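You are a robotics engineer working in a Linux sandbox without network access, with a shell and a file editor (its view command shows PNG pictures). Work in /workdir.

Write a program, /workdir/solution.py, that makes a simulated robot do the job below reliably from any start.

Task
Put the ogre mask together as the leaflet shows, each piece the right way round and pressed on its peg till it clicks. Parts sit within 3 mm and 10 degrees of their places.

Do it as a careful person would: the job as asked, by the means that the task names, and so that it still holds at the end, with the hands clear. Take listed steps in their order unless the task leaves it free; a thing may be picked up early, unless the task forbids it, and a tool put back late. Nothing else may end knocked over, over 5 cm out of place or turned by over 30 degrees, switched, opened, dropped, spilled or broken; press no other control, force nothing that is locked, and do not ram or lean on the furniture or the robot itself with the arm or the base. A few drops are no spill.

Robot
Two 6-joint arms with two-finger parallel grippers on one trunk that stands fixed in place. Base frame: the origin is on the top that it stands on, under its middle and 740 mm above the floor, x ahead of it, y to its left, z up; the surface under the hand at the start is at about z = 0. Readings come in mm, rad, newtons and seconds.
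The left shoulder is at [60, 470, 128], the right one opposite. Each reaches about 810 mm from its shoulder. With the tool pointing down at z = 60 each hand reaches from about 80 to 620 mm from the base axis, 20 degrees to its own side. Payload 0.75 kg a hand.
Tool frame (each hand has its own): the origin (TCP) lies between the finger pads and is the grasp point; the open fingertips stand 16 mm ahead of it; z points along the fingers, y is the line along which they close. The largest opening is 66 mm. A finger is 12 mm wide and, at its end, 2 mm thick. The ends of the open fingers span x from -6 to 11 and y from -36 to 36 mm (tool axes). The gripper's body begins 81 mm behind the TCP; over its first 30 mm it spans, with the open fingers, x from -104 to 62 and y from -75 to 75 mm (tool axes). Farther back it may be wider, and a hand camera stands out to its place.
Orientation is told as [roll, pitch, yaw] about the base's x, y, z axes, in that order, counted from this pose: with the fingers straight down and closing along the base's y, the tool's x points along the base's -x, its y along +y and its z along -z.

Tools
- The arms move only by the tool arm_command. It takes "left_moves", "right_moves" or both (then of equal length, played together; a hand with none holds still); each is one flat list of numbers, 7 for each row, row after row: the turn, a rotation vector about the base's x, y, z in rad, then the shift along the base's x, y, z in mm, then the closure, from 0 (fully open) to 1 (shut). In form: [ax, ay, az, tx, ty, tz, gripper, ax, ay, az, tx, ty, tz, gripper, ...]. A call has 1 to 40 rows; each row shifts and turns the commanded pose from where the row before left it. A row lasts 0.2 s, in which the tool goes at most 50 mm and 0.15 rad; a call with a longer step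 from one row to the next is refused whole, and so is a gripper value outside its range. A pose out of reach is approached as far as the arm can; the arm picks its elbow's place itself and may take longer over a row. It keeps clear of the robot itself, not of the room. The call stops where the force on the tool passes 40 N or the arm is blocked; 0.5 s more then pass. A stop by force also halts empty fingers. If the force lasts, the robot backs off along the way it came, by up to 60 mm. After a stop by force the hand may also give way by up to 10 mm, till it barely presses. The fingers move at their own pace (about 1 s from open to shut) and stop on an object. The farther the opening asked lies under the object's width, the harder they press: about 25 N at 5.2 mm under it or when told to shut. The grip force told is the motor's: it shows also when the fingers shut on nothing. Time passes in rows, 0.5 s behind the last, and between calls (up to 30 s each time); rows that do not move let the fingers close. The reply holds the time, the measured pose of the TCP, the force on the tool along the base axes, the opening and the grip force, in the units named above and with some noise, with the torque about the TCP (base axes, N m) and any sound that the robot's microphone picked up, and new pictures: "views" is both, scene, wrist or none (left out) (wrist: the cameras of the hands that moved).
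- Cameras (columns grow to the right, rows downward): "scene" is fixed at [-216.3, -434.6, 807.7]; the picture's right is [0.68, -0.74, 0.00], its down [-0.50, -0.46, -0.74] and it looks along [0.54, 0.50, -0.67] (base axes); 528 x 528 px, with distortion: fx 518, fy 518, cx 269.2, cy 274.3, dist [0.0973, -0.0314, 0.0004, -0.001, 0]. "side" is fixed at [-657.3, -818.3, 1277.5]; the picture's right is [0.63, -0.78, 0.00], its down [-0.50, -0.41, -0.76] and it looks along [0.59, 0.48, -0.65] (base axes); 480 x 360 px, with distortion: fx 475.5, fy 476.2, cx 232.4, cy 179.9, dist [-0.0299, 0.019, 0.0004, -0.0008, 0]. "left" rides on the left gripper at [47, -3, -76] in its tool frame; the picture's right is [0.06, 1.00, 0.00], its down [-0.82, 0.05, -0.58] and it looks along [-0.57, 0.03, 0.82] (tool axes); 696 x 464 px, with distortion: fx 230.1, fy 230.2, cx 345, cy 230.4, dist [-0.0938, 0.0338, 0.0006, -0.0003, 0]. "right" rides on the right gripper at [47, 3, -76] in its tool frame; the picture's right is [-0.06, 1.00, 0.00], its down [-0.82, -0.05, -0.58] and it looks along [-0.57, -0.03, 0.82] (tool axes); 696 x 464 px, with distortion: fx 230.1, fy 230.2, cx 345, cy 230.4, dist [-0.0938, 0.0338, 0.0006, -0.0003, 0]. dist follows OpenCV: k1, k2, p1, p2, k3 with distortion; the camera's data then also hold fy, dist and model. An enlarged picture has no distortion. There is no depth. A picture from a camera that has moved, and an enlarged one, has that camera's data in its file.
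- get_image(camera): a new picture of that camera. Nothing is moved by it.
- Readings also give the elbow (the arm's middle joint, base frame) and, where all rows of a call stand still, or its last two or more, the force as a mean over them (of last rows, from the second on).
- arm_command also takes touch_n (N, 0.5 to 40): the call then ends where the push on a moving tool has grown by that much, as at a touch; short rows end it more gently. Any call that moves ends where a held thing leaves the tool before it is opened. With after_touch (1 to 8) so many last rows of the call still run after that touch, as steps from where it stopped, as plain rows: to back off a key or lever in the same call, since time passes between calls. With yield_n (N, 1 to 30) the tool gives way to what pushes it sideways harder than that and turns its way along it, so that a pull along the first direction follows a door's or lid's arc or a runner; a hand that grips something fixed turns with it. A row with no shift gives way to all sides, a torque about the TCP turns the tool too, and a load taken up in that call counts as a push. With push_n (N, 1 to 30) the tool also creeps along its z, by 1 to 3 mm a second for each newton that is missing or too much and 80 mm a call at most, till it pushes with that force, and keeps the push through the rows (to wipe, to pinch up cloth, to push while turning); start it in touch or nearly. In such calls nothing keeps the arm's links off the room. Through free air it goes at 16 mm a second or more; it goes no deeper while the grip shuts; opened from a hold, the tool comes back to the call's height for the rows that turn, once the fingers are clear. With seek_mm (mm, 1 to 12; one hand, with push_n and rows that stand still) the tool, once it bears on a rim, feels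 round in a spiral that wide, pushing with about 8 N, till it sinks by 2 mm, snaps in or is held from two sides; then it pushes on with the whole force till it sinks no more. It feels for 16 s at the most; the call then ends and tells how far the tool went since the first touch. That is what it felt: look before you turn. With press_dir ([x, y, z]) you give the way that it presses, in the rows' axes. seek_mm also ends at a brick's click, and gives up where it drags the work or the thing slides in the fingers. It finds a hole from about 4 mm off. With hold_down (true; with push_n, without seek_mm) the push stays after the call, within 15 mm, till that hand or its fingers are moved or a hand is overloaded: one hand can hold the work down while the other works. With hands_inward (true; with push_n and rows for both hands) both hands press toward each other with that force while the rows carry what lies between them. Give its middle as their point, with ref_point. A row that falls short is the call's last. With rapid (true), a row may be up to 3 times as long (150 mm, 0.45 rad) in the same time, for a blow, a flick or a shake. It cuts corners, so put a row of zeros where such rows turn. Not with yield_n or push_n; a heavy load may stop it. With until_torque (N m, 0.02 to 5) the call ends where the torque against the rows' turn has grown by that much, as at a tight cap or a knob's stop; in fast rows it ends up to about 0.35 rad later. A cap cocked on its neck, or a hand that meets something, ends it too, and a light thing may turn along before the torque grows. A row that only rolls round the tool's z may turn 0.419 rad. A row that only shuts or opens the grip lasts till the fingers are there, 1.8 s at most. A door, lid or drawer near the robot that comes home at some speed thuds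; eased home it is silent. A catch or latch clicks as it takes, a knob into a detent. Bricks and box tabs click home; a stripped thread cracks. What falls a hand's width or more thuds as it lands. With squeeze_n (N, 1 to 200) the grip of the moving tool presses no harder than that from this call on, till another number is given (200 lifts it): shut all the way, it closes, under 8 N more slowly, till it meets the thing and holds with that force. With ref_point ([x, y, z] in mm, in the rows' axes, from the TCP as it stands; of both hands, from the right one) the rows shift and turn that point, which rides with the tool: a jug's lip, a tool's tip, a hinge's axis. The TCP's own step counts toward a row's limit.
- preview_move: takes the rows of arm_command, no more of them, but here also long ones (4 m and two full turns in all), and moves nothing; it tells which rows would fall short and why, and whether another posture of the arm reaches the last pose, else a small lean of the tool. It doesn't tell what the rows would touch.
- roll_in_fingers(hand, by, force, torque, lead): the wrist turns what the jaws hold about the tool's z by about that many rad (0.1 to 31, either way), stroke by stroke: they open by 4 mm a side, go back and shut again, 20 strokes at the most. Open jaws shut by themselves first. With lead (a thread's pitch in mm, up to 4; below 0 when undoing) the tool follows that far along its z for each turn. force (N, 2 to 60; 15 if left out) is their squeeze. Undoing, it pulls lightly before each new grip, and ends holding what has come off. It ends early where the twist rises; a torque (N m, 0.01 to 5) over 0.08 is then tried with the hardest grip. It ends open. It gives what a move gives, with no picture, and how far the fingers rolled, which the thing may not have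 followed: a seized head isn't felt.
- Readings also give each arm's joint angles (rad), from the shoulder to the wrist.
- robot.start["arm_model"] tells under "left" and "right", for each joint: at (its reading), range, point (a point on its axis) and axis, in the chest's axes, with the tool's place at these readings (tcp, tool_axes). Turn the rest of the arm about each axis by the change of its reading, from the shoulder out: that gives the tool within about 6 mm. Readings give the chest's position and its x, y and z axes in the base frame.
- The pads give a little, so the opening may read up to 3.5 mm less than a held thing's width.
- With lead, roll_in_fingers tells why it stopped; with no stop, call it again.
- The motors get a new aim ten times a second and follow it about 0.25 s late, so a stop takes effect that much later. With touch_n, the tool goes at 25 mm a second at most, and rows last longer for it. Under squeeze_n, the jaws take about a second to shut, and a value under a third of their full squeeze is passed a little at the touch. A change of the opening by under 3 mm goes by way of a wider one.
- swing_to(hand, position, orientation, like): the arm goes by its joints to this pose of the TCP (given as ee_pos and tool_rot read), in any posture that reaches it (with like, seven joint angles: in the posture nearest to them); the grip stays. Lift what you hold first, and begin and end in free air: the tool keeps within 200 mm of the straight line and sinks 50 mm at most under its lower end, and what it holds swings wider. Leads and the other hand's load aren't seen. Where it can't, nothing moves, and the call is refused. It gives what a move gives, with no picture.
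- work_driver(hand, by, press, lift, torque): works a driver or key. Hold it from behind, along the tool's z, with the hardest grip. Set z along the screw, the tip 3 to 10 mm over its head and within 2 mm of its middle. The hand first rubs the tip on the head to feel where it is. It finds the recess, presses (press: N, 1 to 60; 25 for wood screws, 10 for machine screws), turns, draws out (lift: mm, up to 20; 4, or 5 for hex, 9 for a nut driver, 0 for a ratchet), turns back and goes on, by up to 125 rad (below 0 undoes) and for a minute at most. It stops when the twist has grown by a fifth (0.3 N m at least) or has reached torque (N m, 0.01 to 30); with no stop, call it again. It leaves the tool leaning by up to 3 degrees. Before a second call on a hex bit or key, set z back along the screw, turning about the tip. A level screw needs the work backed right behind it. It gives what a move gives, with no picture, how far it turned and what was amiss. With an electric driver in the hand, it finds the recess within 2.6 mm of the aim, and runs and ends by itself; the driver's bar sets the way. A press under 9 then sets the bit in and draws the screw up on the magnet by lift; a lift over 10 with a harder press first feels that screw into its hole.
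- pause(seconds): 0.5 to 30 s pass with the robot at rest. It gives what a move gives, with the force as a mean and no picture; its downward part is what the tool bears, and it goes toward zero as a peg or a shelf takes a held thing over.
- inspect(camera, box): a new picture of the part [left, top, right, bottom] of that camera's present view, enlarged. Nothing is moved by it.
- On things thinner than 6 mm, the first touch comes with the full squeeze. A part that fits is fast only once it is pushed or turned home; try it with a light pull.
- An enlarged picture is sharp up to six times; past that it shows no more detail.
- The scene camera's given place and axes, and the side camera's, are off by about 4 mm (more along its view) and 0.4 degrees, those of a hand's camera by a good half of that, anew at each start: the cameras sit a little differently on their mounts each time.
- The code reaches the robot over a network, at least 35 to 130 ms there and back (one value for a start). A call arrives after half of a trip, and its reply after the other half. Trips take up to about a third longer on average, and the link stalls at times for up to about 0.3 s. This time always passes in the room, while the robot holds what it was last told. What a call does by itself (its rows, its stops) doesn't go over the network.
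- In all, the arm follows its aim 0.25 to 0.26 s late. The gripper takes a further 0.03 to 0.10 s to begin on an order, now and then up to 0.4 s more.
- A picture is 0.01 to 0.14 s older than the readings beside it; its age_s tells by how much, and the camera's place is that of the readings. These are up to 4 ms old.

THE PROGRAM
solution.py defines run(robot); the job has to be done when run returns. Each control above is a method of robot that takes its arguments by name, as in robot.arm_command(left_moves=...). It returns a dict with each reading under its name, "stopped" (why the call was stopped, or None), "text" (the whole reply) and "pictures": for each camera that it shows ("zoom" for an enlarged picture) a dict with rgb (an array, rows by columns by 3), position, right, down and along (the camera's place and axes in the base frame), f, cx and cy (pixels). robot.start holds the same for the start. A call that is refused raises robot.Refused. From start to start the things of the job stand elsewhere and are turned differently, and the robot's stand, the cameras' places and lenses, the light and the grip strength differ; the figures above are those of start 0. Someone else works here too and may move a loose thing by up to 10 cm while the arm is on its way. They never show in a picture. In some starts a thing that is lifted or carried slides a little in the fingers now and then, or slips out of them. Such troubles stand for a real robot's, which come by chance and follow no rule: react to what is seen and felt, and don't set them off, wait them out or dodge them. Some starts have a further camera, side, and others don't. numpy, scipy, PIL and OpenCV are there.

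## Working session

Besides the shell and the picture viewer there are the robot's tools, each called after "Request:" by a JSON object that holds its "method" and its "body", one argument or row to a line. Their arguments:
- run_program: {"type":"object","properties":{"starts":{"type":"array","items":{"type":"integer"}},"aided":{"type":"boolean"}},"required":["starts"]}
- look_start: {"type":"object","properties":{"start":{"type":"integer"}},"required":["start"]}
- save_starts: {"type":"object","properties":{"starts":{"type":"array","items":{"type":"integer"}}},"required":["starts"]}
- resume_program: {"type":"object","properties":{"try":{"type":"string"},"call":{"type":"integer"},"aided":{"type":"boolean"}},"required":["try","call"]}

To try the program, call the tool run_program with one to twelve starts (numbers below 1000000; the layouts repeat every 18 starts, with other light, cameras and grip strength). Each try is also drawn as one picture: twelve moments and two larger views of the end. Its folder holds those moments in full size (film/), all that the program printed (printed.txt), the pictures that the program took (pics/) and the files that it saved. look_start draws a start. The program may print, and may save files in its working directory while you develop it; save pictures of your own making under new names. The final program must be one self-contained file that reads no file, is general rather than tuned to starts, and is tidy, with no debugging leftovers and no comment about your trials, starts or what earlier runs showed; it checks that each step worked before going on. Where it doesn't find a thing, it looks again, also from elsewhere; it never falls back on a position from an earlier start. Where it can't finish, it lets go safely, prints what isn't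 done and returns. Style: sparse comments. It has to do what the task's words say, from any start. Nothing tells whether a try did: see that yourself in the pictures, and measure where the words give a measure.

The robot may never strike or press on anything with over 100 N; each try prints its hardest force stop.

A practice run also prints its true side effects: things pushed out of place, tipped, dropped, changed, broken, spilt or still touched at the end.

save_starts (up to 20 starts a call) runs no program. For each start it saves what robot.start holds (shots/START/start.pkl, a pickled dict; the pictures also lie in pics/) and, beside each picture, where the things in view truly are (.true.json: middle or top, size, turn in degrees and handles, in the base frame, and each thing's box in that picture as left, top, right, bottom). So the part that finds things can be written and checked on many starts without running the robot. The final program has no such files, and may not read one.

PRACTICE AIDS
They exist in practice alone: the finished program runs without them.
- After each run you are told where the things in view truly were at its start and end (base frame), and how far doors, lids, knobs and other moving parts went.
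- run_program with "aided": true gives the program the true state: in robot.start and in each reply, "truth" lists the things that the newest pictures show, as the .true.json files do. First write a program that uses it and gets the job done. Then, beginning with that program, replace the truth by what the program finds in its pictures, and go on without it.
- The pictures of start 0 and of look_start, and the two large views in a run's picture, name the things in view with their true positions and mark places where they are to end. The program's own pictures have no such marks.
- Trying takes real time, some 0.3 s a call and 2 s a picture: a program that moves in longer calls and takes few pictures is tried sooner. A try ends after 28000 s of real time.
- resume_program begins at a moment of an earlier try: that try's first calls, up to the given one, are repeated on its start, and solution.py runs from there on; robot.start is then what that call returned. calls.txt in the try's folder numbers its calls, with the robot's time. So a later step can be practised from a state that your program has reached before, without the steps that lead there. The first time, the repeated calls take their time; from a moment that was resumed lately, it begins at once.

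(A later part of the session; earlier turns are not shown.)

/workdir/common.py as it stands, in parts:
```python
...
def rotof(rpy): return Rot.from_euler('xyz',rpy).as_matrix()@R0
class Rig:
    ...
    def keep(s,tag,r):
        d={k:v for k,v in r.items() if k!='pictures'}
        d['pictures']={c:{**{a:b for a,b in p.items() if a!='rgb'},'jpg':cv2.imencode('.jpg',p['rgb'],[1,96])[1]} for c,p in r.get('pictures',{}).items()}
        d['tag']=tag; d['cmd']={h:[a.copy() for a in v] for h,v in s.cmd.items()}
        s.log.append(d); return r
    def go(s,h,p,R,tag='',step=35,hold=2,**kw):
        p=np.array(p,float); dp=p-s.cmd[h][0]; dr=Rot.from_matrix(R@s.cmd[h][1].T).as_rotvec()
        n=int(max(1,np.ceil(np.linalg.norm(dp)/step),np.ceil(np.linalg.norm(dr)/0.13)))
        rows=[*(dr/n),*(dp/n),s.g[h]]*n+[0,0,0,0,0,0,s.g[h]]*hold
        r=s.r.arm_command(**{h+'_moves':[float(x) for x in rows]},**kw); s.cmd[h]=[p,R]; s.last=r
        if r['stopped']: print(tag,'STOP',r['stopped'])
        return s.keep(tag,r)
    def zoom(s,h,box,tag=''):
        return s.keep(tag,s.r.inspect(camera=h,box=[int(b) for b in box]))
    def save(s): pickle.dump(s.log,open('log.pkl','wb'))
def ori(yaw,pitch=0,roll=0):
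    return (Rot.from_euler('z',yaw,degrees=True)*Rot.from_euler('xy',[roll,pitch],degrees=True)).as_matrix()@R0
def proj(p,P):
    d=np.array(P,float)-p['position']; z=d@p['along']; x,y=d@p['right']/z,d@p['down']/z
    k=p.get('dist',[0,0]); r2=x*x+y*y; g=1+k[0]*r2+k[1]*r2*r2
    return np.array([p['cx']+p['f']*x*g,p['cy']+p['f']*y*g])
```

```bash
cd /workdir/runs/005_start10; head -32 printed.txt; python3 -c "
import pickle,cv2,numpy as np
L=pickle.load(open('log.pkl','rb'))
for d in L:
    if d['tag'] in('m3','m7','m8','s'): print(d['tag'],d['text'])
I=[cv2.resize(cv2.imdecode(d['pictures']['zoom']['jpg'],1)[...,::-1],(464,307)) for d in L if d['tag'].endswith('z')]
I+=[I[0]*0]*2
cv2.imwrite('/workdir/v/a.png',np.vstack([np.hstack(I[r*4:r*4+4]) for r in range(5)]))
"
```

```text
m0 [286. -77. 245.] [ 5.   2.  -5.6] [-0.2  0.1 -0.6] [10.4, 14.7, 5.8]
m1 [288. -75. 225.] [ 0.3 -1.4  5.3] [ 0.6  0.7 -0.5] [-1.1, -1.6, 2.3]
m2 [286. -74. 225.] [-0.2 -0.9  4.2] [-0.2  1.5 -0.5] [-3.7, -8.1, -2.8]
m3 [ 302. -104.  223.] [ 0.8  1.5 -2.5] [-1.6  2.4  0.1] [7.5, 12.8, 5.7]
m4 [ 269. -171.  200.] [-0.  -0.4  2. ] [-0.5  2.   0.9] [6.4, 7.4, 3.2]
m5 [ 203. -125.  200.] [-1.7 -4.7  3.6] [0.6 0.4 0.6] [-1.9, -6.8, -3.4]
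m6 [196. -44. 200.] [ 0.1 -1.9  3.7] [-0.3 -0.9  0.7] [-1.3, -11.9, -5.0]
m7 [270. -50. 223.] [-0.7 -2.1  3.1] [-0.9 -1.2  0.1] [-6.0, -12.4, -6.2]
m8 [286.  18. 200.] [ -7.8 -34.3  14. ] [ 8.3  1.8 15.2] [-3.5, -6.5, -2.1]
m9 [332. -69. 146.] [ -8.  -35.4   4.5] [ 8.5  2.3 14.2] [8.2, 10.9, 2.2]
m10 [347. -77. 146.] [-10.2 -36.4  14.3] [ 5.8  9.9 13.3] [-9.8, -9.5, -3.0]
m11 [311. -42. 143.] [ -8.6 -35.4   6.1] [-4.8 10.1 14.7] [8.0, 12.7, 2.5]
m12 [232. -85. 146.] [ -6.5 -33.1  10.1] [-6.8  8.6 14.1] [6.0, 9.9, -0.1]
m13 [247. -77. 146.] [ -7.7 -36.   16.5] [ 5.5  9.5 13.5] [3.0, 3.8, 3.9]
m14 [ 297. -147.  146.] [ -7.1 -34.8  12.6] [ 5.5 10.1 13. ] [8.1, 7.9, -0.6]
m15 [283. -15. 146.] [ -9.5 -35.1  15.1] [-8.1  7.5 14.1] [-7.3, -12.9, -4.2]
m16 [ 266. -201.  131.] [ -7.8 -35.5  14.9] [-10.6   1.7  14.8] [5.9, 5.9, 1.3]
m17 [ 217. -135.  132.] [ -9.5 -38.3  16. ] [-10.5   4.2  14.1] [-1.0, -3.8, 2.3]
[286. -77. 120.] [277.4, -114.5, 134.8] [0.075, 0.156, 0.264] [-5.7, -7.5, -3.0] 43.5
[287. -77. 120.] [277.6, -113.9, 134.2] [0.075, 0.156, 0.264] [-7.0, -7.7, -2.8] 44.3
[288. -77. 120.] [279.0, -113.9, 134.9] [0.075, 0.156, 0.262] [-6.8, -8.4, -3.8] 45.1
[289. -77. 120.] [280.1, -114.0, 135.5] [0.075, 0.155, 0.26] [-6.3, -8.8, -2.9] 45.9
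[290. -77. 120.] [280.2, -113.9, 135.5] [0.075, 0.155, 0.262] [-6.2, -7.9, -2.8] 46.6
[291. -77. 120.] [281.4, -113.8, 135.0] [0.075, 0.157, 0.26] [-6.2, -8.7, -3.0] 47.4
[292. -77. 120.] [282.6, -113.8, 135.8] [0.075, 0.157, 0.26] [-7.0, -7.5, -3.2] 48.2
[291. -77. 120.] [282.6, -113.7, 135.9] [0.075, 0.157, 0.26] [-4.1, -4.3, -0.8] 48.9
[290. -77. 120.] [282.7, -113.7, 135.9] [0.075, 0.157, 0.26] [-1.2, -2.4, -0.5] 49.7
[289. -77. 120.] [282.2, -113.4, 135.8] [0.075, 0.157, 0.262] [1.9, 1.9, 0.5] 50.5
[288. -77. 120.] [281.4, -112.9, 135.6] [0.075, 0.157, 0.262] [2.2, 2.2, 1.2] 51.2
[287. -77. 120.] [281.3, -113.0, 135.5] [0.075, 0.157, 0.262] [4.4, 5.5, 2.1] 52.0
[286. -77. 120.] [279.7, -112.9, 134.5] [0.072, 0.161, 0.26] [6.0, 6.0, 1.6] 52.8
[285. -77. 120.] [278.6, -113.0, 133.6] [0.072, 0.161, 0.262] [5.7, 6.3, 3.0] 53.6
m3 clock: 8.2
left_ee_pos: [299.1, 293.0, 347.3]
left_tool_rot: [0.009, 0.011, -0.002]
left_ft_force: [0.1, -0.4, -0.6]
left_mean force: [0.36, -0.23, 0.3]
left_wrist_torque: [-0.01, -0.05, 0.02]
left_grip_width: 66.0
left_gripper_force: 0.0
left_joint angles: [0.639, -0.122, 0.0, 1.302, -0.002, 1.974, 0.635]
left_elbow: [75.6, 456.3, 433.8]
right_ee_pos: [302.5, -102.7, 220.3]
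right_tool_rot: [0.051, 0.003, 2.096]
right_ft_force: [7.5, 12.8, 5.7]
right_mean force: [8.05, 12.72, 4.51]
right_wrist_torque: [-0.28, 0.12, -0.01]
right_grip_width: 66.1
right_gripper_force: 0.1
right_joint angles: [0.979, 0.318, 0.0, 1.168, 0.017, 1.703, -1.115]
right_elbow: [143.9, -343.8, 392.2]
right joints allow a turn about the tool's z of: [4.014, -1.92]
chest position: [-0.1, -0.1, 128.0]
chest axes: [[1.0, 0.0, 0.0], [0.0, 1.0, 0.0], [0.0, 0.0, 1.0]]
m7 clock: 17.7
left_ee_pos: [299.0, 293.0, 347.2]
left_tool_rot: [0.009, 0.011, -0.002]
left_ft_force: [1.9, -0.6, 0.2]
left_mean force: [0.13, -0.41, 0.22]
left_wrist_torque: [-0.03, -0.03, 0.0]
left_grip_width: 66.0
left_gripper_force: 0.0
left_joint angles: [0.639, -0.122, 0.0, 1.304, -0.002, 1.974, 0.635]
left_elbow: [75.6, 456.3, 433.8]
right_ee_pos: [269.6, -51.9, 225.9]
right_tool_rot: [0.01, -0.024, -1.045]
right_ft_force: [-6.0, -12.4, -6.2]
right_mean force: [-5.7, -12.18, -6.28]
right_wrist_torque: [0.24, -0.16, 0.02]
right_grip_width: 66.1
right_gripper_force: 0.0
right_joint angles: [1.117, 0.4, 0.0, 1.023, -0.026, 1.723, 2.157]
right_elbow: [133.7, -315.0, 384.2]
right joints allow a turn about the tool's z of: [0.873, -5.061]
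chest position: [-0.1, -0.1, 128.0]
chest axes: [[1.0, 0.0, 0.0], [0.0, 1.0, 0.0], [0.0, 0.0, 1.0]]
m8 clock: 19.0
left_ee_pos: [298.9, 293.1, 347.2]
left_tool_rot: [0.009, 0.011, -0.002]
left_ft_force: [1.1, -0.4, -0.1]
left_wrist_torque: [-0.03, -0.02, -0.04]
left_grip_width: 66.0
left_gripper_force: 0.1
left_joint angles: [0.639, -0.122, 0.0, 1.304, -0.002, 1.976, 0.635]
left_elbow: [76.8, 458.3, 433.7]
right_ee_pos: [278.2, -15.9, 214.4]
right_tool_rot: [-0.012, -0.201, -1.302]
right_ft_force: [-3.5, -6.5, -2.1]
right_wrist_torque: [0.28, -0.06, 0.11]
right_grip_width: 66.1
right_gripper_force: 0.1
right_joint angles: [1.168, 0.853, 0.0, 0.271, -0.14, 2.178, 2.4]
right_elbow: [162.6, -223.9, 279.6]
right hand out of reach, approached as far as the arm can: row 3 (row 3: joint 5 at its end (1 is at the shoulder); short by 7.0 mm and 0.052 rad)
right joints allow a turn about the tool's z of: [0.524, -5.411]
chest position: [-0.1, -0.1, 128.0]
chest axes: [[1.0, 0.0, 0.0], [0.0, 1.0, 0.0], [0.0, 0.0, 1.0]]
s clock: 42.8
left_ee_pos: [298.8, 293.1, 347.2]
left_tool_rot: [0.01, 0.011, -0.002]
left_ft_force: [0.2, 0.3, -0.2]
left_mean force: [0.32, -0.21, -0.14]
left_wrist_torque: [0.01, -0.02, 0.01]
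left_grip_width: 66.0
left_gripper_force: 0.2
left_joint angles: [0.639, -0.122, 0.0, 1.304, -0.002, 1.976, 0.635]
left_elbow: [78.0, 458.5, 431.1]
right_ee_pos: [277.4, -114.6, 134.7]
right_tool_rot: [0.075, 0.156, 0.264]
right_ft_force: [-5.5, -8.7, -2.6]
right_mean force: [-5.47, -7.84, -2.65]
right_wrist_torque: [0.2, -0.28, 0.02]
right_grip_width: 66.1
right_gripper_force: 0.1
right_joint angles: [0.948, 0.272, 0.0, 1.532, 0.159, 1.412, 0.658]
right_elbow: [142.1, -359.7, 401.3]
right joints allow a turn about the tool's z of: [2.269, -3.665]
chest position: [-0.1, -0.1, 128.0]
chest axes: [[1.0, 0.0, 0.0], [0.0, 1.0, 0.0], [0.0, 0.0, 1.0]]
s clock: 78.6
left_ee_pos: [298.8, 293.2, 347.2]
left_tool_rot: [0.01, 0.011, -0.002]
left_ft_force: [-0.3, 0.2, -0.5]
left_mean force: [0.19, 0.0, -0.01]
left_wrist_torque: [-0.02, -0.02, 0.01]
left_grip_width: 66.0
left_gripper_force: 0.1
left_joint angles: [0.639, -0.122, 0.0, 1.304, -0.002, 1.976, 0.635]
left_elbow: [78.0, 458.5, 431.1]
right_ee_pos: [244.5, -333.5, 239.3]
right_tool_rot: [0.086, 0.161, 0.262]
right_ft_force: [6.0, 4.0, 2.9]
right_mean force: [5.78, 3.75, 2.59]
right_wrist_torque: [0.24, -0.18, -0.04]
right_grip_width: 66.1
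right_gripper_force: 0.0
right_joint angles: [0.527, -0.346, 0.0, 1.899, 0.127, 1.721, 0.283]
right_elbow: [23.1, -493.4, 431.6]
right joints allow a turn about the tool's z of: [2.618, -3.316]
chest position: [-0.1, -0.1, 128.0]
chest axes: [[1.0, 0.0, 0.0], [0.0, 1.0, 0.0], [0.0, 0.0, 1.0]]
```

View /workdir/v/a.png

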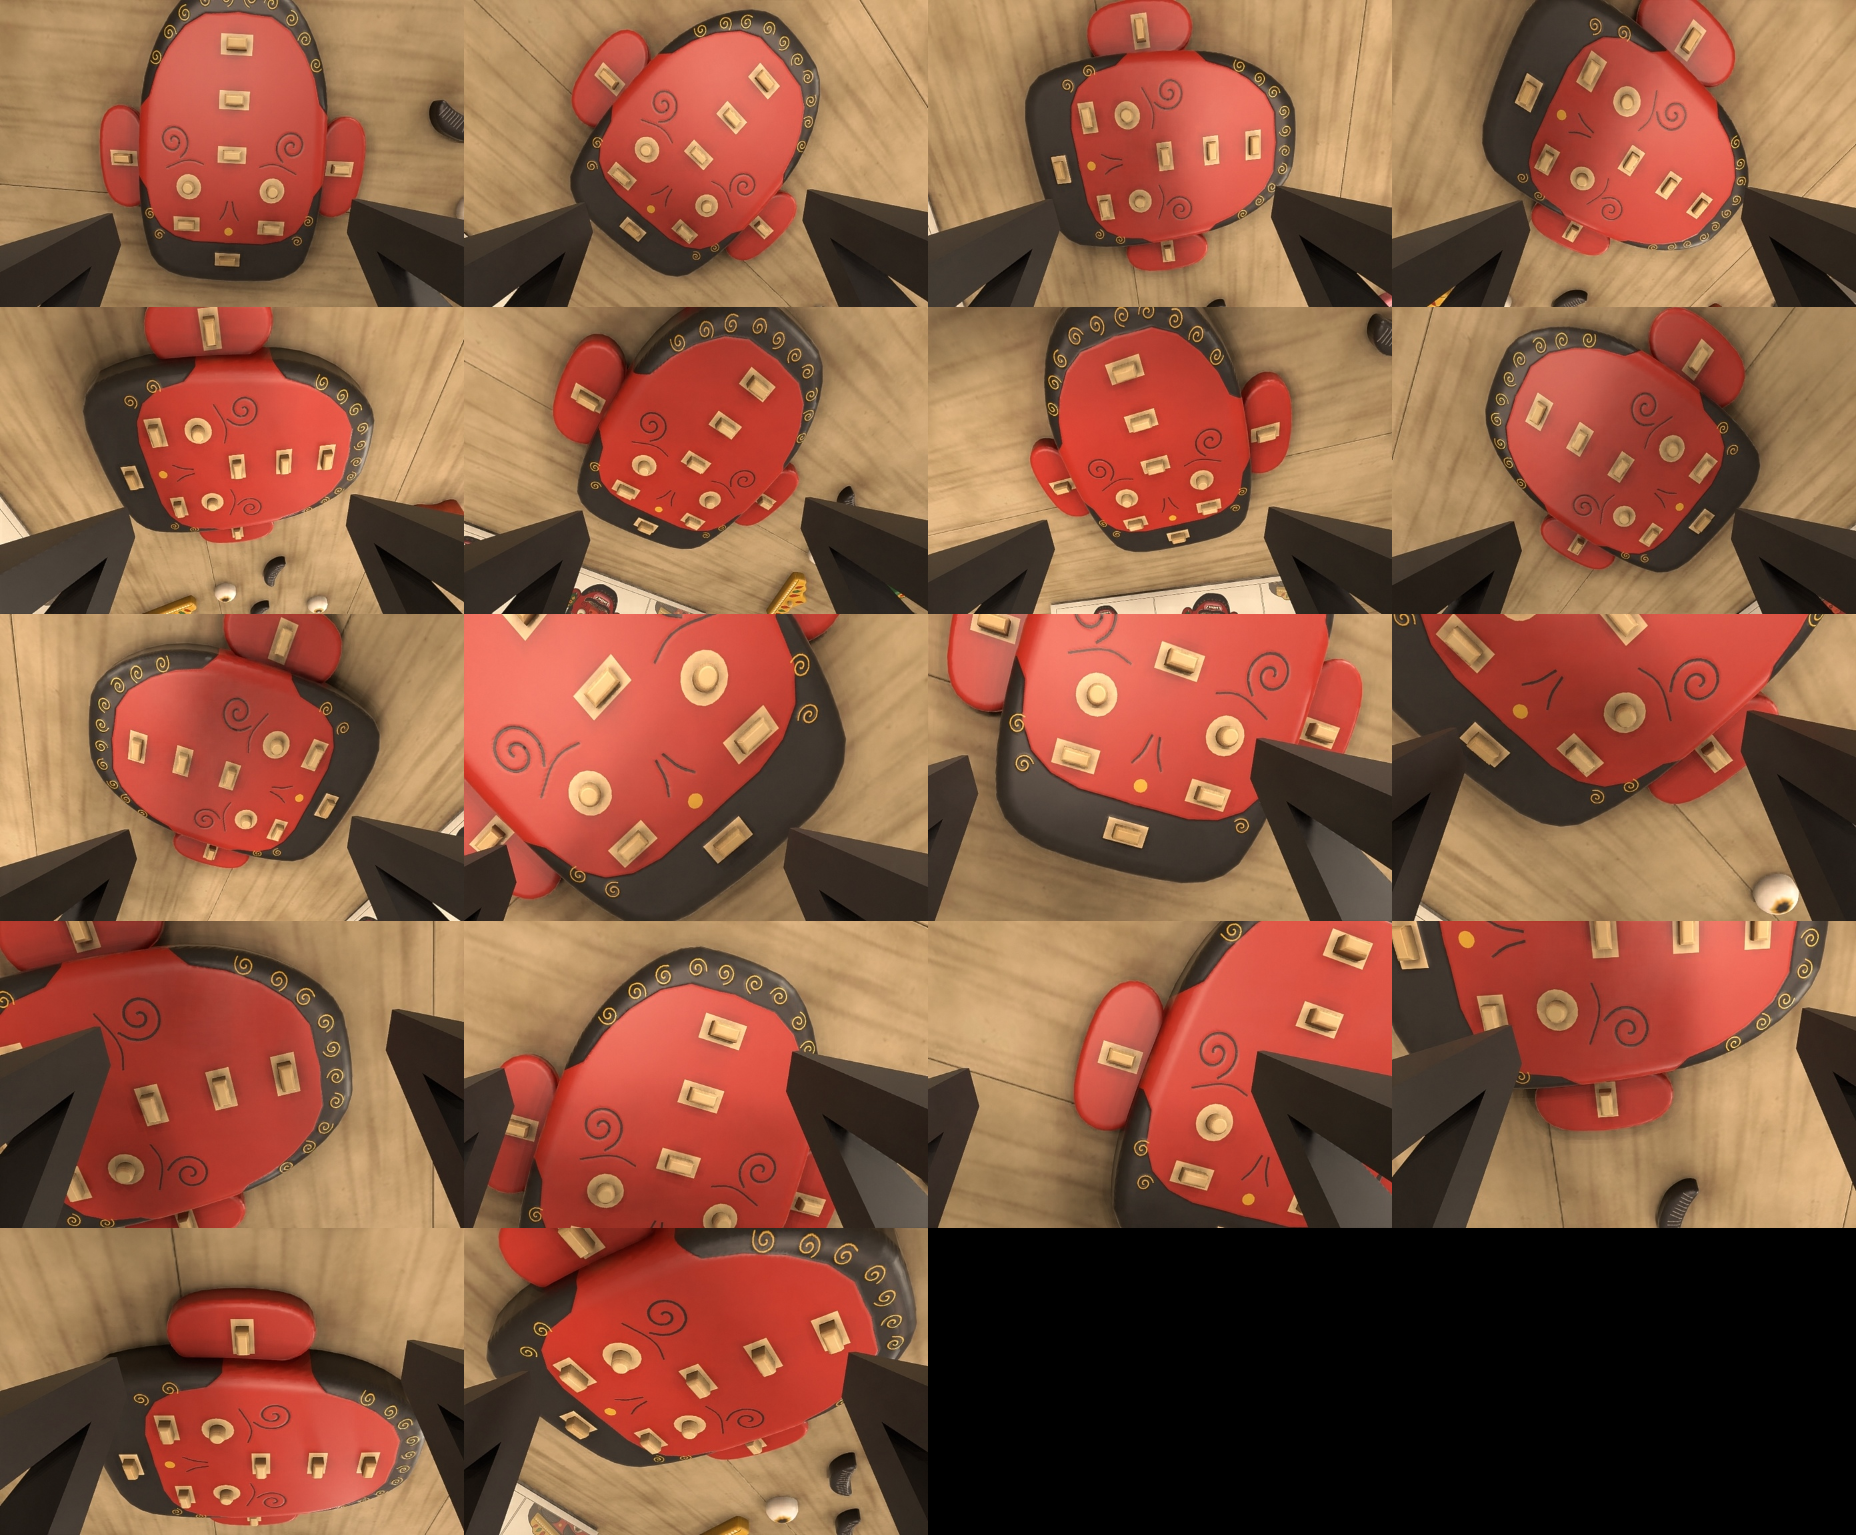

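```bash
cd /workdir; cat > sfm.py <<'E'
import pickle,cv2,numpy as np
from scipy.spatial.transform import Rotation as Rot
from scipy.optimize import least_squares
from scipy.sparse import lil_matrix
def load(run):
    L=pickle.load(open(f'runs/{run}/log.pkl','rb'))
    for d in L:
        for p in d['pictures'].values(): p['rgb']=cv2.imdecode(p['jpg'],1)
    return L
def camR(p):
    R=np.array([p['right'],p['down'],p['along']]).T
    u,_,v=np.linalg.svd(R); return u@v
def project(p,R,t,P):
    q=(P-t)@R; z=np.maximum(q[...,2],1e-3); x=q[...,0]/z;y=q[...,1]/z
    if 'dist' in p:
        k=p['dist']; r2=np.minimum(x*x+y*y,9); g=1+k[0]*r2+k[1]*r2*r2
        x,y=x*g+2*k[2]*x*y+k[3]*(r2+2*x*x),y*g+k[2]*(r2+2*y*y)+2*k[3]*x*y
    return np.stack([p['cx']+p['f']*x,p['cy']+p.get('fy',p['f'])*y],-1)
def ortho(p,R,t,z,x0,x1,y0,y1,s):
    X,Y=np.meshgrid(np.arange(x0,x1,1/s),np.arange(y1,y0,-1/s))
    uv=project(p,R,t,np.stack([X,Y,X*0+z],-1)).astype(np.float32)
    return cv2.remap(p['rgb'],uv[...,0],uv[...,1],cv2.INTER_LINEAR)
E
cat > s1.py <<'E'
from sfm import *
L=load('005_start10')
V=[d for d in L if d['tag'].endswith('z')]
# mask frame: x right, y to forehead
Rm=Rot.from_euler('z',-98,degrees=True).as_matrix(); tm=np.array([286,-77,0.])
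P=[d['pictures']['zoom'] for d in V]
poses=[(Rm.T@camR(p),Rm.T@(p['position']-tm)) for p in P]
H=30.; s=4
def O(i,z=H): return ortho(P[i],*poses[i],z,-140,140,-140,140,s)
def feat(im):
    f=im.astype(np.float32); return (f[...,1]*0.6+f[...,0]*0.4).astype(np.uint8)
sift=cv2.SIFT_create(contrastThreshold=0.02)
def w(pt,z=H): return np.c_[pt[:,0]/s-140,140-pt[:,1]/s,np.full(len(pt),z)]
ref=O(2); cv2.imwrite('v/a.png',ref[...,::-1])
k0,d0=sift.detectAndCompute(feat(ref),None)
for i in range(len(P)):
  for it in range(2):
    k,d=sift.detectAndCompute(feat(O(i)),None)
    a=np.array([x.pt for x in k0]);b=np.array([x.pt for x in k])
    D=np.linalg.norm(d0[:,None]-d[None],axis=2); D[np.linalg.norm(a[:,None]-b[None],axis=2)>(140 if it==0 else 15)]=1e9
    j=D.argmin(1); ok=D.min(1)<280
    Hm,inl=cv2.findHomography(a[ok],b[j[ok]],cv2.RANSAC,2.5,maxIters=20000); inl=inl.ravel()>0
    X=w(a[ok][inl]); uv=project(P[i],*poses[i],w(b[j[ok]][inl]))
    R,t=poses[i]
    f=lambda x:(project(P[i],Rot.from_rotvec(x[:3]).as_matrix()@R,t+x[3:],X)-uv).ravel()
    r=least_squares(f,np.zeros(6),loss='soft_l1'); poses[i]=(Rot.from_rotvec(r.x[:3]).as_matrix()@R,t+r.x[3:])
  print(i,inl.sum(),np.std(r.fun).round(2))
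pickle.dump(poses,open('poses0.pkl','wb'))
cv2.imwrite('v/b.png',np.vstack([np.hstack([cv2.resize(O(i),(280,280)) for i in range(r*6,r*6+6)]) for r in range(3)])[...,::-1])
E
python3 s1.py
```

```text
0 199 0.43
1 263 0.4
2 1100 0.0
3 145 0.45
4 82 0.44
5 81 0.47
6 87 0.65
7 133 0.47
8 89 0.54
9 103 0.68
10 79 0.62
11 59 0.8
12 106 0.68
13 128 0.65
14 52 0.59
15 110 0.77
16 47 0.68
17 64 0.6
```

View /workdir/v/b.png

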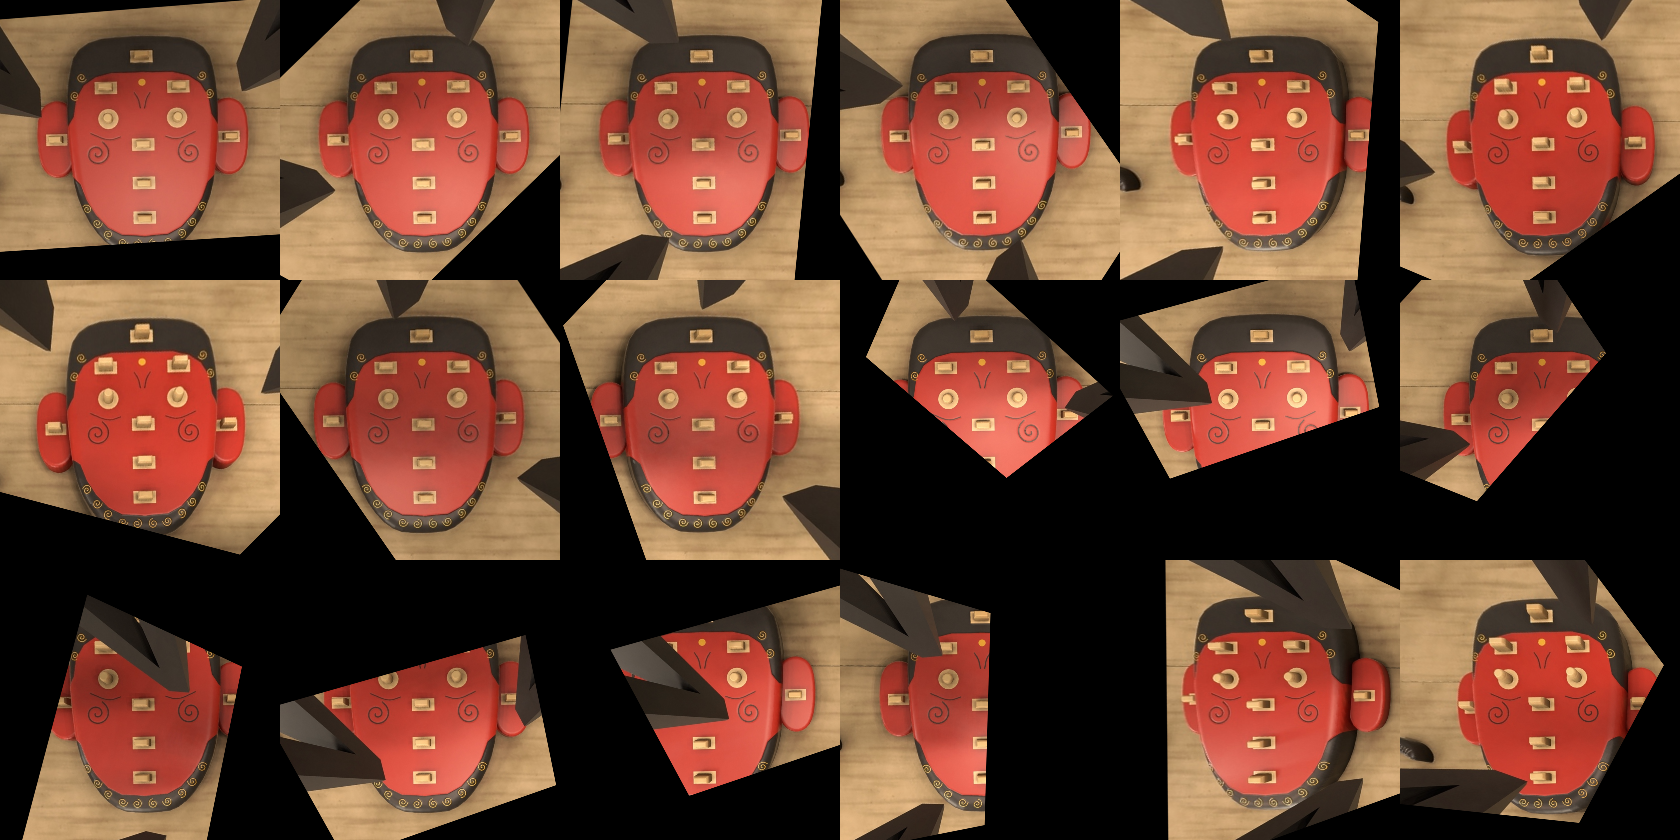

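```bash
cd /workdir; cat > s2.py <<'E'
from sfm import *
L=load('005_start10')
V=[d for d in L if d['tag'].endswith('z')]
Rm=Rot.from_euler('z',-98,degrees=True).as_matrix(); tm=np.array([286,-77,0.])
P=[d['pictures']['zoom'] for d in V]
poses=pickle.load(open('poses0.pkl','rb'))
H=30.; s=5
def O(i,z=H): return ortho(P[i],*poses[i],z,-140,140,-140,140,s)
def feat(im):
    f=np.log(im.astype(np.float32)+15); return cv2.GaussianBlur(f[...,1]+0.5*f[...,0],(0,0),1.2)
def w(pt,z=H): return np.c_[pt[:,0]/s-140,140-pt[:,1]/s,np.full(len(pt),z)]
for rnd in range(3):
    Os=[O(i) for i in range(len(P))]; F=[feat(o) for o in Os]
    ref=np.median(np.stack([F[i] for i in (1,2,7,8,3)]),0).astype(np.float32); col=np.median(np.stack([Os[i] for i in (1,2,7,8,3)]),0).astype(np.uint8)
    pale=((col[...,1]>120)&(col[...,2]>70)).astype(np.uint8); pale=cv2.morphologyEx(pale,cv2.MORPH_OPEN,np.ones((9,9)))
    m=(cv2.dilate(pale,np.ones((61,61)))==0).astype(np.uint8); m[:,:330]=0; m[:,1110:]=0
    pts=cv2.goodFeaturesToTrack(ref,120,0.02,18,mask=m,blockSize=11)[:,0].astype(int)
    obs=[]
    for j,(x,y) in enumerate(pts):
        T=ref[y-20:y+21,x-20:x+21]
        for i in range(len(P)):
            if Os[i][y-26:y+27,x-26:x+27].max(2).min()==0: continue
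            c=cv2.matchTemplate(F[i][y-26:y+27,x-26:x+27],T,cv2.TM_CCOEFF_NORMED); _,mx,_,(u,v)=cv2.minMaxLoc(c)
            if mx<0.9 or min(u,v)==0 or max(u,v)==12: continue
            du=.5*(c[v,u-1]-c[v,u+1])/(c[v,u-1]-2*mx+c[v,u+1]); dv=.5*(c[v-1,u]-c[v+1,u])/(c[v-1,u]-2*mx+c[v+1,u])
            obs.append((i,j,*project(P[i],*poses[i],w(np.array([[x+u-6+du,y+v-6+dv]])))[0]))
    obs=np.array(obs); I=obs[:,0].astype(int); J=obs[:,1].astype(int); X0=w(pts.astype(float)); n=len(P)
    def un(x): return [(Rot.from_rotvec(x[6*i:6*i+3]/200).as_matrix()@poses[i][0],poses[i][1]+x[6*i+3:6*i+6]) for i in range(n)], X0+x[6*n:].reshape(-1,3)
    def f(x):
        ps,X=un(x); r=np.zeros((len(obs),2))
        for i in range(n): r[I==i]=project(P[i],*ps[i],X[J[I==i]])-obs[I==i,2:]
        return np.r_[r.ravel(),((X-X0)*[0.02,0.02,1.5]).ravel()]
    r=least_squares(f,np.zeros(6*n+3*len(pts)),loss='soft_l1',f_scale=0.3,max_nfev=40)
    poses,X=un(r.x); print(len(pts),len(obs),np.bincount(I),np.median(abs(r.fun[:2*len(obs)])),np.percentile(X[:,2],[5,25,50,75,95]).round(2))
pickle.dump(poses,open('poses1.pkl','wb'))
A=np.array([t for R,t in poses]); B=np.array([Rm.T@(p['position']-tm) for p in P])
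a=A-A.mean(0);b=B-B.mean(0); Rr,_=Rot.align_vectors(b,a); sc=(b*Rr.apply(a)).sum()/(a*a).sum(); print('scale',sc,Rr.as_rotvec(degrees=True),np.std(b-sc*Rr.apply(a),0))
for i in range(n): print(i,(A-B)[i].round(1),Rot.from_matrix(poses[i][0]@(Rm.T@camR(P[i])).T).as_rotvec(degrees=True).round(1))
Os=[O(i) for i in (0,1,2,7,8,3,9,10,13)]; S=np.ma.masked_array(np.stack(Os),np.stack(Os).max(-1,keepdims=True).repeat(3,-1)==0)
cv2.imwrite('v/a.png',np.ma.median(S,0).filled(0).astype(np.uint8)[100:-100,100:-100,::-1])
E
time python3 s2.py
```

```text
85 660 [61 74 70 53 29 32 35 54 43 30 30 20 18 31 20 21 18 21] 0.07143807477174846 [29.84 29.94 30.   30.06 30.15]
85 686 [59 75 69 55 31 32 38 53 46 31 30 20 19 34 24 23 24 23] 0.06843327771645136 [29.79 29.95 30.   30.07 30.15]
83 675 [58 73 66 54 31 32 37 52 46 32 28 20 18 35 24 22 25 22] 0.07279000433595684 [29.75 29.96 30.   30.06 30.16]
scale 1.0270663526845838 [-0.11212507  0.25971881 -0.57234584] [1.09037947 1.35865606 0.81832639]
0 [-0.  -1.2 -7.8] [ 0.4 -0.4 -0.1]
1 [-1.5 -2.6 -7.6] [ 0.7 -0.4 -0.1]
2 [-2.3 -4.2 -7.1] [ 0.8 -0.4 -0. ]
3 [-3.4 -6.6 -5.3] [ 1.  -0.5  0. ]
4 [-4.4 -2.3 -4.2] [ 0.5 -0.6  0.1]
5 [-1.7  0.5 -5.9] [0.6 0.1 0.2]
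6 [ 4.2 -0.3 -6.3] [0.8 0.5 0.3]
7 [ 4.  -2.  -6.9] [0.5 0.  0. ]
8 [ 5.4 -3.6 -6.1] [ 0.6  0.2 -0.2]
9 [ 1.5 -0.9 -5.8] [-0.1 -0.4  0.2]
10 [-2.4 -2.5 -6.7] [ 0.4 -1.   0.1]
11 [-0.8 -2.2 -5.9] [ 0.6 -0.2  0.2]
12 [-1.9 -3.2 -6.2] [ 1.  -0.4  0.2]
13 [-0.3 -0.7 -7.3] [ 0.5 -0.7  0.2]
14 [-2.9 -0.9 -6.1] [ 0.4 -1.1  0.2]
15 [-0.9 -4.7 -6. ] [ 0.8 -0.3  0.1]
16 [-4.7 -1.5 -3.6] [ 0.7 -0.5  0.2]
17 [-2.8  0.5 -3.8] [0.5 0.1 0.5]
real	1m0.031s
user	1m2.259s
sys	0m10.541s
```

View /workdir/v/a.png

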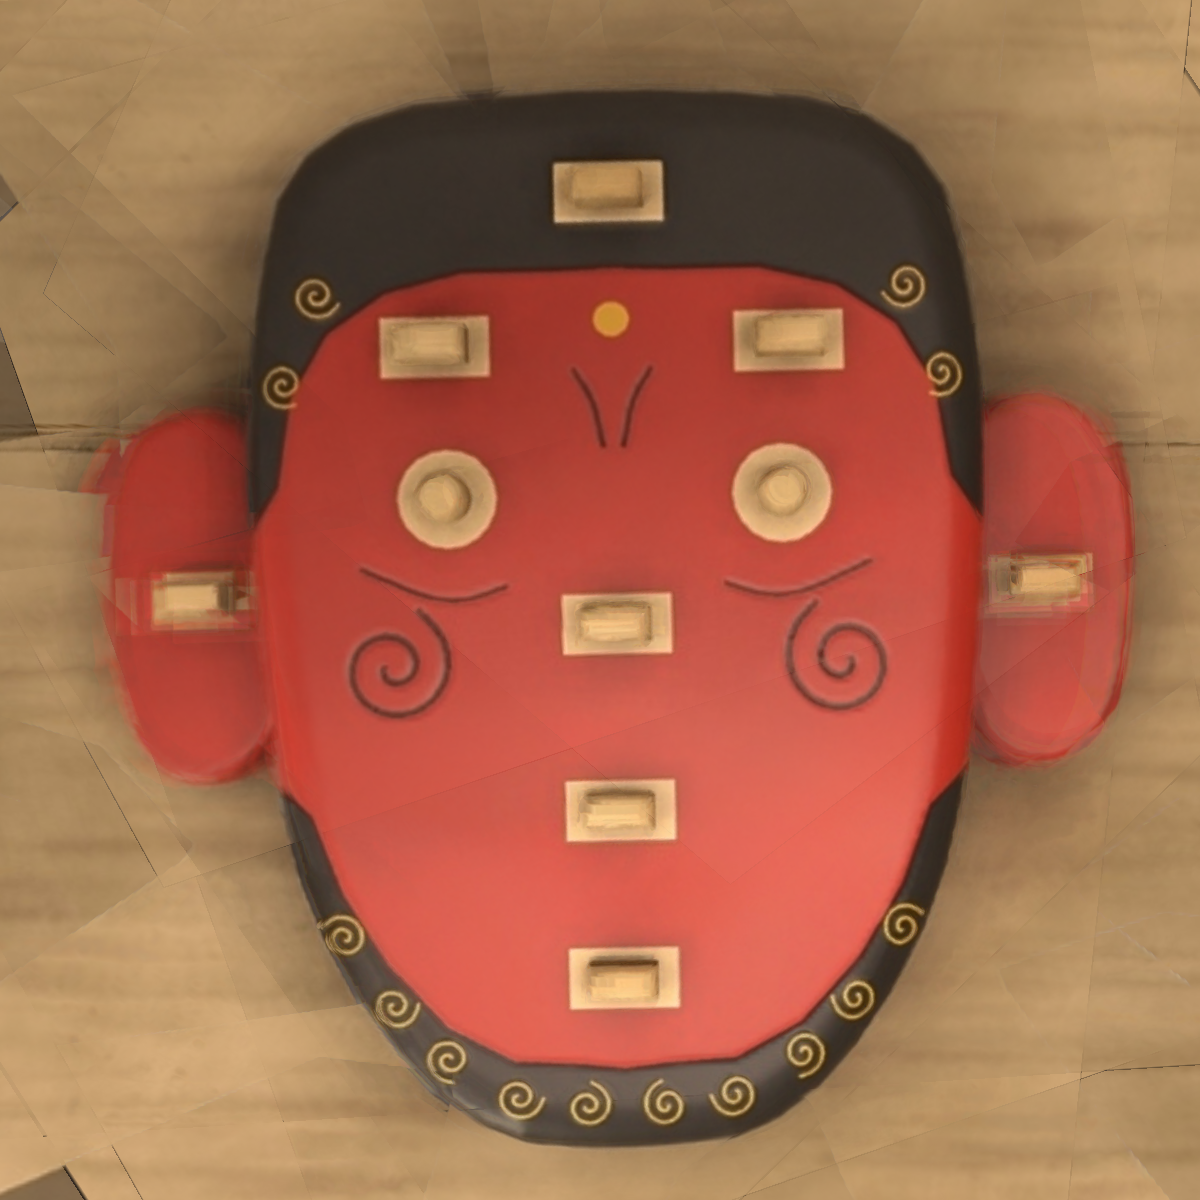

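```bash
cd /workdir; cat > s3.py <<'E'
from sfm import *
from scipy.optimize import minimize
L=load('005_start10')
V=[d for d in L if d['tag'].endswith('z')]
P=[d['pictures']['zoom'] for d in V]
poses=pickle.load(open('poses1.pkl','rb'))
def med(poses,z,box,s,ids):
    S=np.stack([ortho(P[i],*poses[i],z,*box,s) for i in ids]); S=np.ma.masked_array(S,S.max(-1,keepdims=True).repeat(3,-1)==0)
    return np.ma.median(S,0).filled(0).astype(np.uint8)
im=med(poses,30,(-140,140,-140,140),5,(0,1,2,7,8,3,9,10,13)); g=np.log(im[...,1].astype(np.float32)+15); g=cv2.GaussianBlur(g,(0,0),1)-cv2.GaussianBlur(g,(0,0),6)
X,Y=np.meshgrid(np.arange(2,68,.25),np.arange(-105,70,.25))
def samp(a,dx,X,Y):
    c,s=np.cos(a),np.sin(a); return cv2.remap(g,((c*X-s*Y+dx+140)*5).astype(np.float32),((140-(s*X+c*Y))*5).astype(np.float32),1)
r=minimize(lambda x:((samp(x[0]/100,x[1],X,Y)-samp(x[0]/100,x[1],-X,Y))**2).sum(),[2,3.3],method='Nelder-Mead'); print(r.x)
Rz=Rot.from_euler('z',r.x[0]/100).as_matrix()
poses=[(Rz.T@R,Rz.T@(t-[r.x[1],0,30])) for R,t in poses]
def sweep(box,zs,ids):
    c=[]
    for z in zs:
        S=np.stack([np.log(ortho(P[i],*poses[i],z,*box,4)[...,1].astype(np.float32)+15) for i in ids])
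        S=np.stack([cv2.GaussianBlur(a,(0,0),1)-cv2.GaussianBlur(a,(0,0),6) for a in S]); S/=S.std((1,2),keepdims=True); c.append(S.var(0).mean())
    return round(zs[np.argmin(c)],2),round(min(c),2)
print('table',sweep((-135,-95,45,80),np.arange(-34,-24,.1),(0,1,2,7,8)),sweep((85,125,-100,-60),np.arange(-34,-24,.1),(0,1,5,6,7,8)))
print('ear',sweep((-105,-78,-12,12),np.arange(-20,-5,.1),(0,1,2,3,13,15)),sweep((78,105,-12,12),np.arange(-20,-5,.1),(0,1,2,7,8,14)))
print('peg',sweep((-7,7,-46,-38),np.arange(2,12,.1),(0,1,2,3,7,8,13,12)))
pickle.dump(poses,open('poses2.pkl','wb'))
a=med(poses,-12,(-120,-70,-45,45),8,(0,1,2,3,13,15)); b=med(poses,-12,(70,120,-45,45),8,(0,1,2,7,8,14))
c=ortho(P[16],*poses[16],0,-20,25,-65,25,8); d=ortho(P[17],*poses[17],0,-20,25,-65,25,8)
cv2.imwrite('v/a.png',np.hstack([a,b,c,d])[...,::-1])
E
time python3 s3.py
```

```text
[2.04930019 3.26702344]
table (np.float64(-31.0), np.float32(0.57)) (np.float64(-34.0), np.float32(nan))
ear (np.float64(-15.5), np.float32(0.12)) (np.float64(-14.4), np.float32(0.2))
peg (np.float64(5.6), np.float32(0.18))/workdir/s3.py:21: RuntimeWarning: divide by zero encountered in divide
  S=np.stack([cv2.GaussianBlur(a,(0,0),1)-cv2.GaussianBlur(a,(0,0),6) for a in S]); S/=S.std((1,2),keepdims=True); c.append(S.var(0).mean())
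numpy/_core/_methods.py:190: RuntimeWarning: invalid value encountered in subtract
  x = asanyarray(arr - arrmean)

real	0m13.058s
user	0m8.684s
sys	0m4.820s
```

View /workdir/v/a.png

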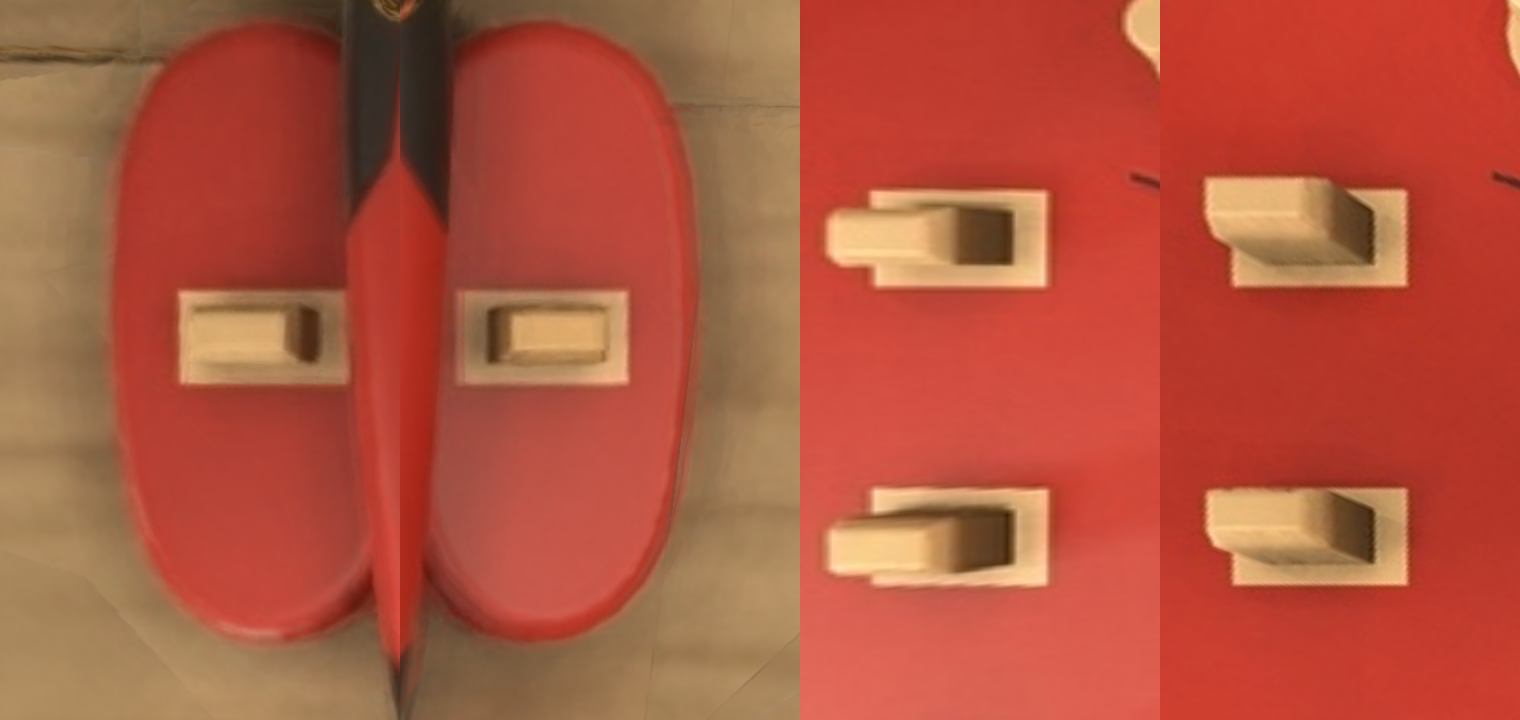

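```bash
cd /workdir; python3 - <<'E'
s=open('common.py').read()
s=s.replace("""        if r['stopped']: print(tag,'STOP',r['stopped'])
""","""        if r['stopped']: print(tag,'STOP',r['stopped'])
        if r['stopped'] or 'out of reach' in r['text']:
            print(tag,'rebase',[l for l in r['text'].split('\\n') if 'reach' in l]); s.cmd[h]=[np.array(r[h+'_ee_pos']),rotof(r[h+'_tool_rot'])]
""")
open('common.py','w').write(s)
E
cat > e2.py <<'E'
def run(robot):
    g=Rig(robot); g.keep('start',robot.start)
    def look(h,T,d,yaw,pitch,tag,w=150,wide=True):
        R=ori(yaw,pitch)
        al=R@np.array([-0.2,0,0.98])
        cam=T-al*d; p=cam-R@np.array([47,0,-76])
        r=g.go(h,p,R,tag,views='wrist')
        c=proj(r['pictures'][h],T); w=max(39,w*230/d)
        cx=np.clip(c[0],1.5*w,696-1.5*w); cy=np.clip(c[1],w,464-w)
        g.zoom(h,[cx-1.5*w,cy-w,cx+1.5*w,cy+w],tag+'z')
    g.go('right',[288,-200,260],ori(0),'s')
    r=g.go('right',[400,-250,230],ori(-10,-30),'leaf',views='wrist')
    c=proj(r['pictures']['right'],[510,-270,55]); print(c)
    g.zoom('right',[c[0]-120,c[1]-80,c[0]+120,c[1]+80],'leafz')
    g.zoom('right',[c[0]-75,c[1]-50,c[0]+75,c[1]+50],'leafz2')
    g.go('right',[250,-330,260],ori(0),'s')
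    for k in (0.3,0.5,0.7,1.0,0):
        g.g['right']=k; g.go('right',[250,-330,260],ori(0),f'grip{k}',hold=6,views='wrist'); g.zoom('right',[225,100,465,260],f'grip{k}z')
    for name,T,w in (('nose',(96,55,15),35),('mouth',(68,150,8),40),('mous',(206,320,8),55),('eye',(223,210,10),25),('brow',(279,106,8),30),('ear',(361,307,10),40),('jewel',(411,250,8),20),('diadem',(449,177,12),58)):
        T=np.array(T,float); b=np.degrees(np.arctan2(T[1]-470,T[0]-60))
        for i,(yaw,pitch) in enumerate(((0,11),(0,-40),(70,-25),(-70,-25),(90,11))):
            look('left',T,190,b+yaw,pitch,f'{name}{i}',w)
    g.save()
E
cat common.py e2.py > solution.py
```

```text
(no output)
```

Request:
{"method": "run_program", "body": {
  "starts": [10],
  "aided": true
}}

```text
start 10: the program ran to its end; ended at 169 s after 95 calls; force stops 0; side effects: none; picture: runs/006_start10/film.png
truly, at the start (base frame, mm): ogre mask middle [286.0, -77.0, 19.0], turned -98.0 degrees; carved nose middle [96.0, 55.0, 15.0], turned -114.0 degrees; round eye middle [351.0, 137.0, 10.0], turned -26.0 degrees; round eye middle [223.0, 210.0, 10.0], turned -172.0 degrees; gilt diadem middle [449.0, 177.0, 12.0], turned 18.0 degrees; eyebrow middle [279.0, 106.0, 8.0], turned -116.0 degrees; eyebrow middle [315.0, 205.0, 8.0], turned -121.0 degrees; fanged mouth middle [68.0, 150.0, 8.0], turned -50.0 degrees; moustache middle [206.0, 320.0, 8.0], turned 61.0 degrees; ear ornament middle [361.0, 307.0, 10.0], turned -114.0 degrees; ear ornament middle [454.0, 351.0, 10.0], turned 137.0 degrees; brow jewel middle [411.0, 250.0, 8.0], turned -17.0 degrees; leaflet middle [601.0, -142.0, 133.0], turned -103.0 degrees
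truly, at the end (base frame, mm): ogre mask middle [286.0, -77.0, 19.0], turned -98.0 degrees; carved nose middle [96.0, 55.0, 15.0], turned -114.0 degrees; round eye middle [351.0, 137.0, 10.0], turned -26.0 degrees; round eye middle [223.0, 210.0, 10.0], turned -172.0 degrees; gilt diadem middle [449.0, 177.0, 12.0], turned 18.0 degrees; eyebrow middle [279.0, 106.0, 8.0], turned -116.0 degrees; eyebrow middle [315.0, 205.0, 8.0], turned -121.0 degrees; fanged mouth middle [68.0, 150.0, 8.0], turned -50.0 degrees; moustache middle [206.0, 320.0, 8.0], turned 61.0 degrees; ear ornament middle [361.0, 307.0, 10.0], turned -114.0 degrees; ear ornament middle [454.0, 351.0, 10.0], turned 137.0 degrees; brow jewel middle [411.0, 250.0, 8.0], turned -17.0 degrees; leaflet middle [601.0, -142.0, 133.0], turned -103.0 degrees; enamel tin middle [553.0, -534.0, 26.0], turned -99.0 degrees
[343.10619996 131.84040661]
mous2 rebase ["left hand out of reach, approached as far as the arm can: row 1 (row 1: the arm can't take that pose from this posture; short by 5.0 mm and 0.105 rad)"]
```

```bash
cd /workdir; python3 -c "
from sfm import *
L=load('006_start10'); D={d['tag']:d for d in L}
I=[cv2.resize(D[f'{n}{i}z']['pictures']['zoom']['rgb'],(400,264),interpolation=cv2.INTER_AREA) for n in 'nose mouth mous eye brow ear jewel diadem'.split() for i in range(5)]
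cv2.imwrite('v/a.png',np.vstack([np.hstack(I[r*5:r*5+5]) for r in range(8)])[...,::-1])
z=lambda t,c='zoom':D[t]['pictures'][c]['rgb'][:460]
cv2.imwrite('v/b.png',np.vstack([np.hstack([z('leafz2')[::-1,::-1],z('grip0.7','right')]),np.hstack([z('grip0.7z'),z('grip1.0z')])])[...,::-1])
for t in D:
    if t.startswith('grip') and t[-1]!='z': print(t,D[t]['right_grip_width'],D[t]['right_gripper_force'])
"
```

```text
grip0.3 46.3 0.1
grip0.5 33.0 0.1
grip0.7 20.1 0.1
grip1.0 0.2 20.6
grip0 66.0 0.1
```

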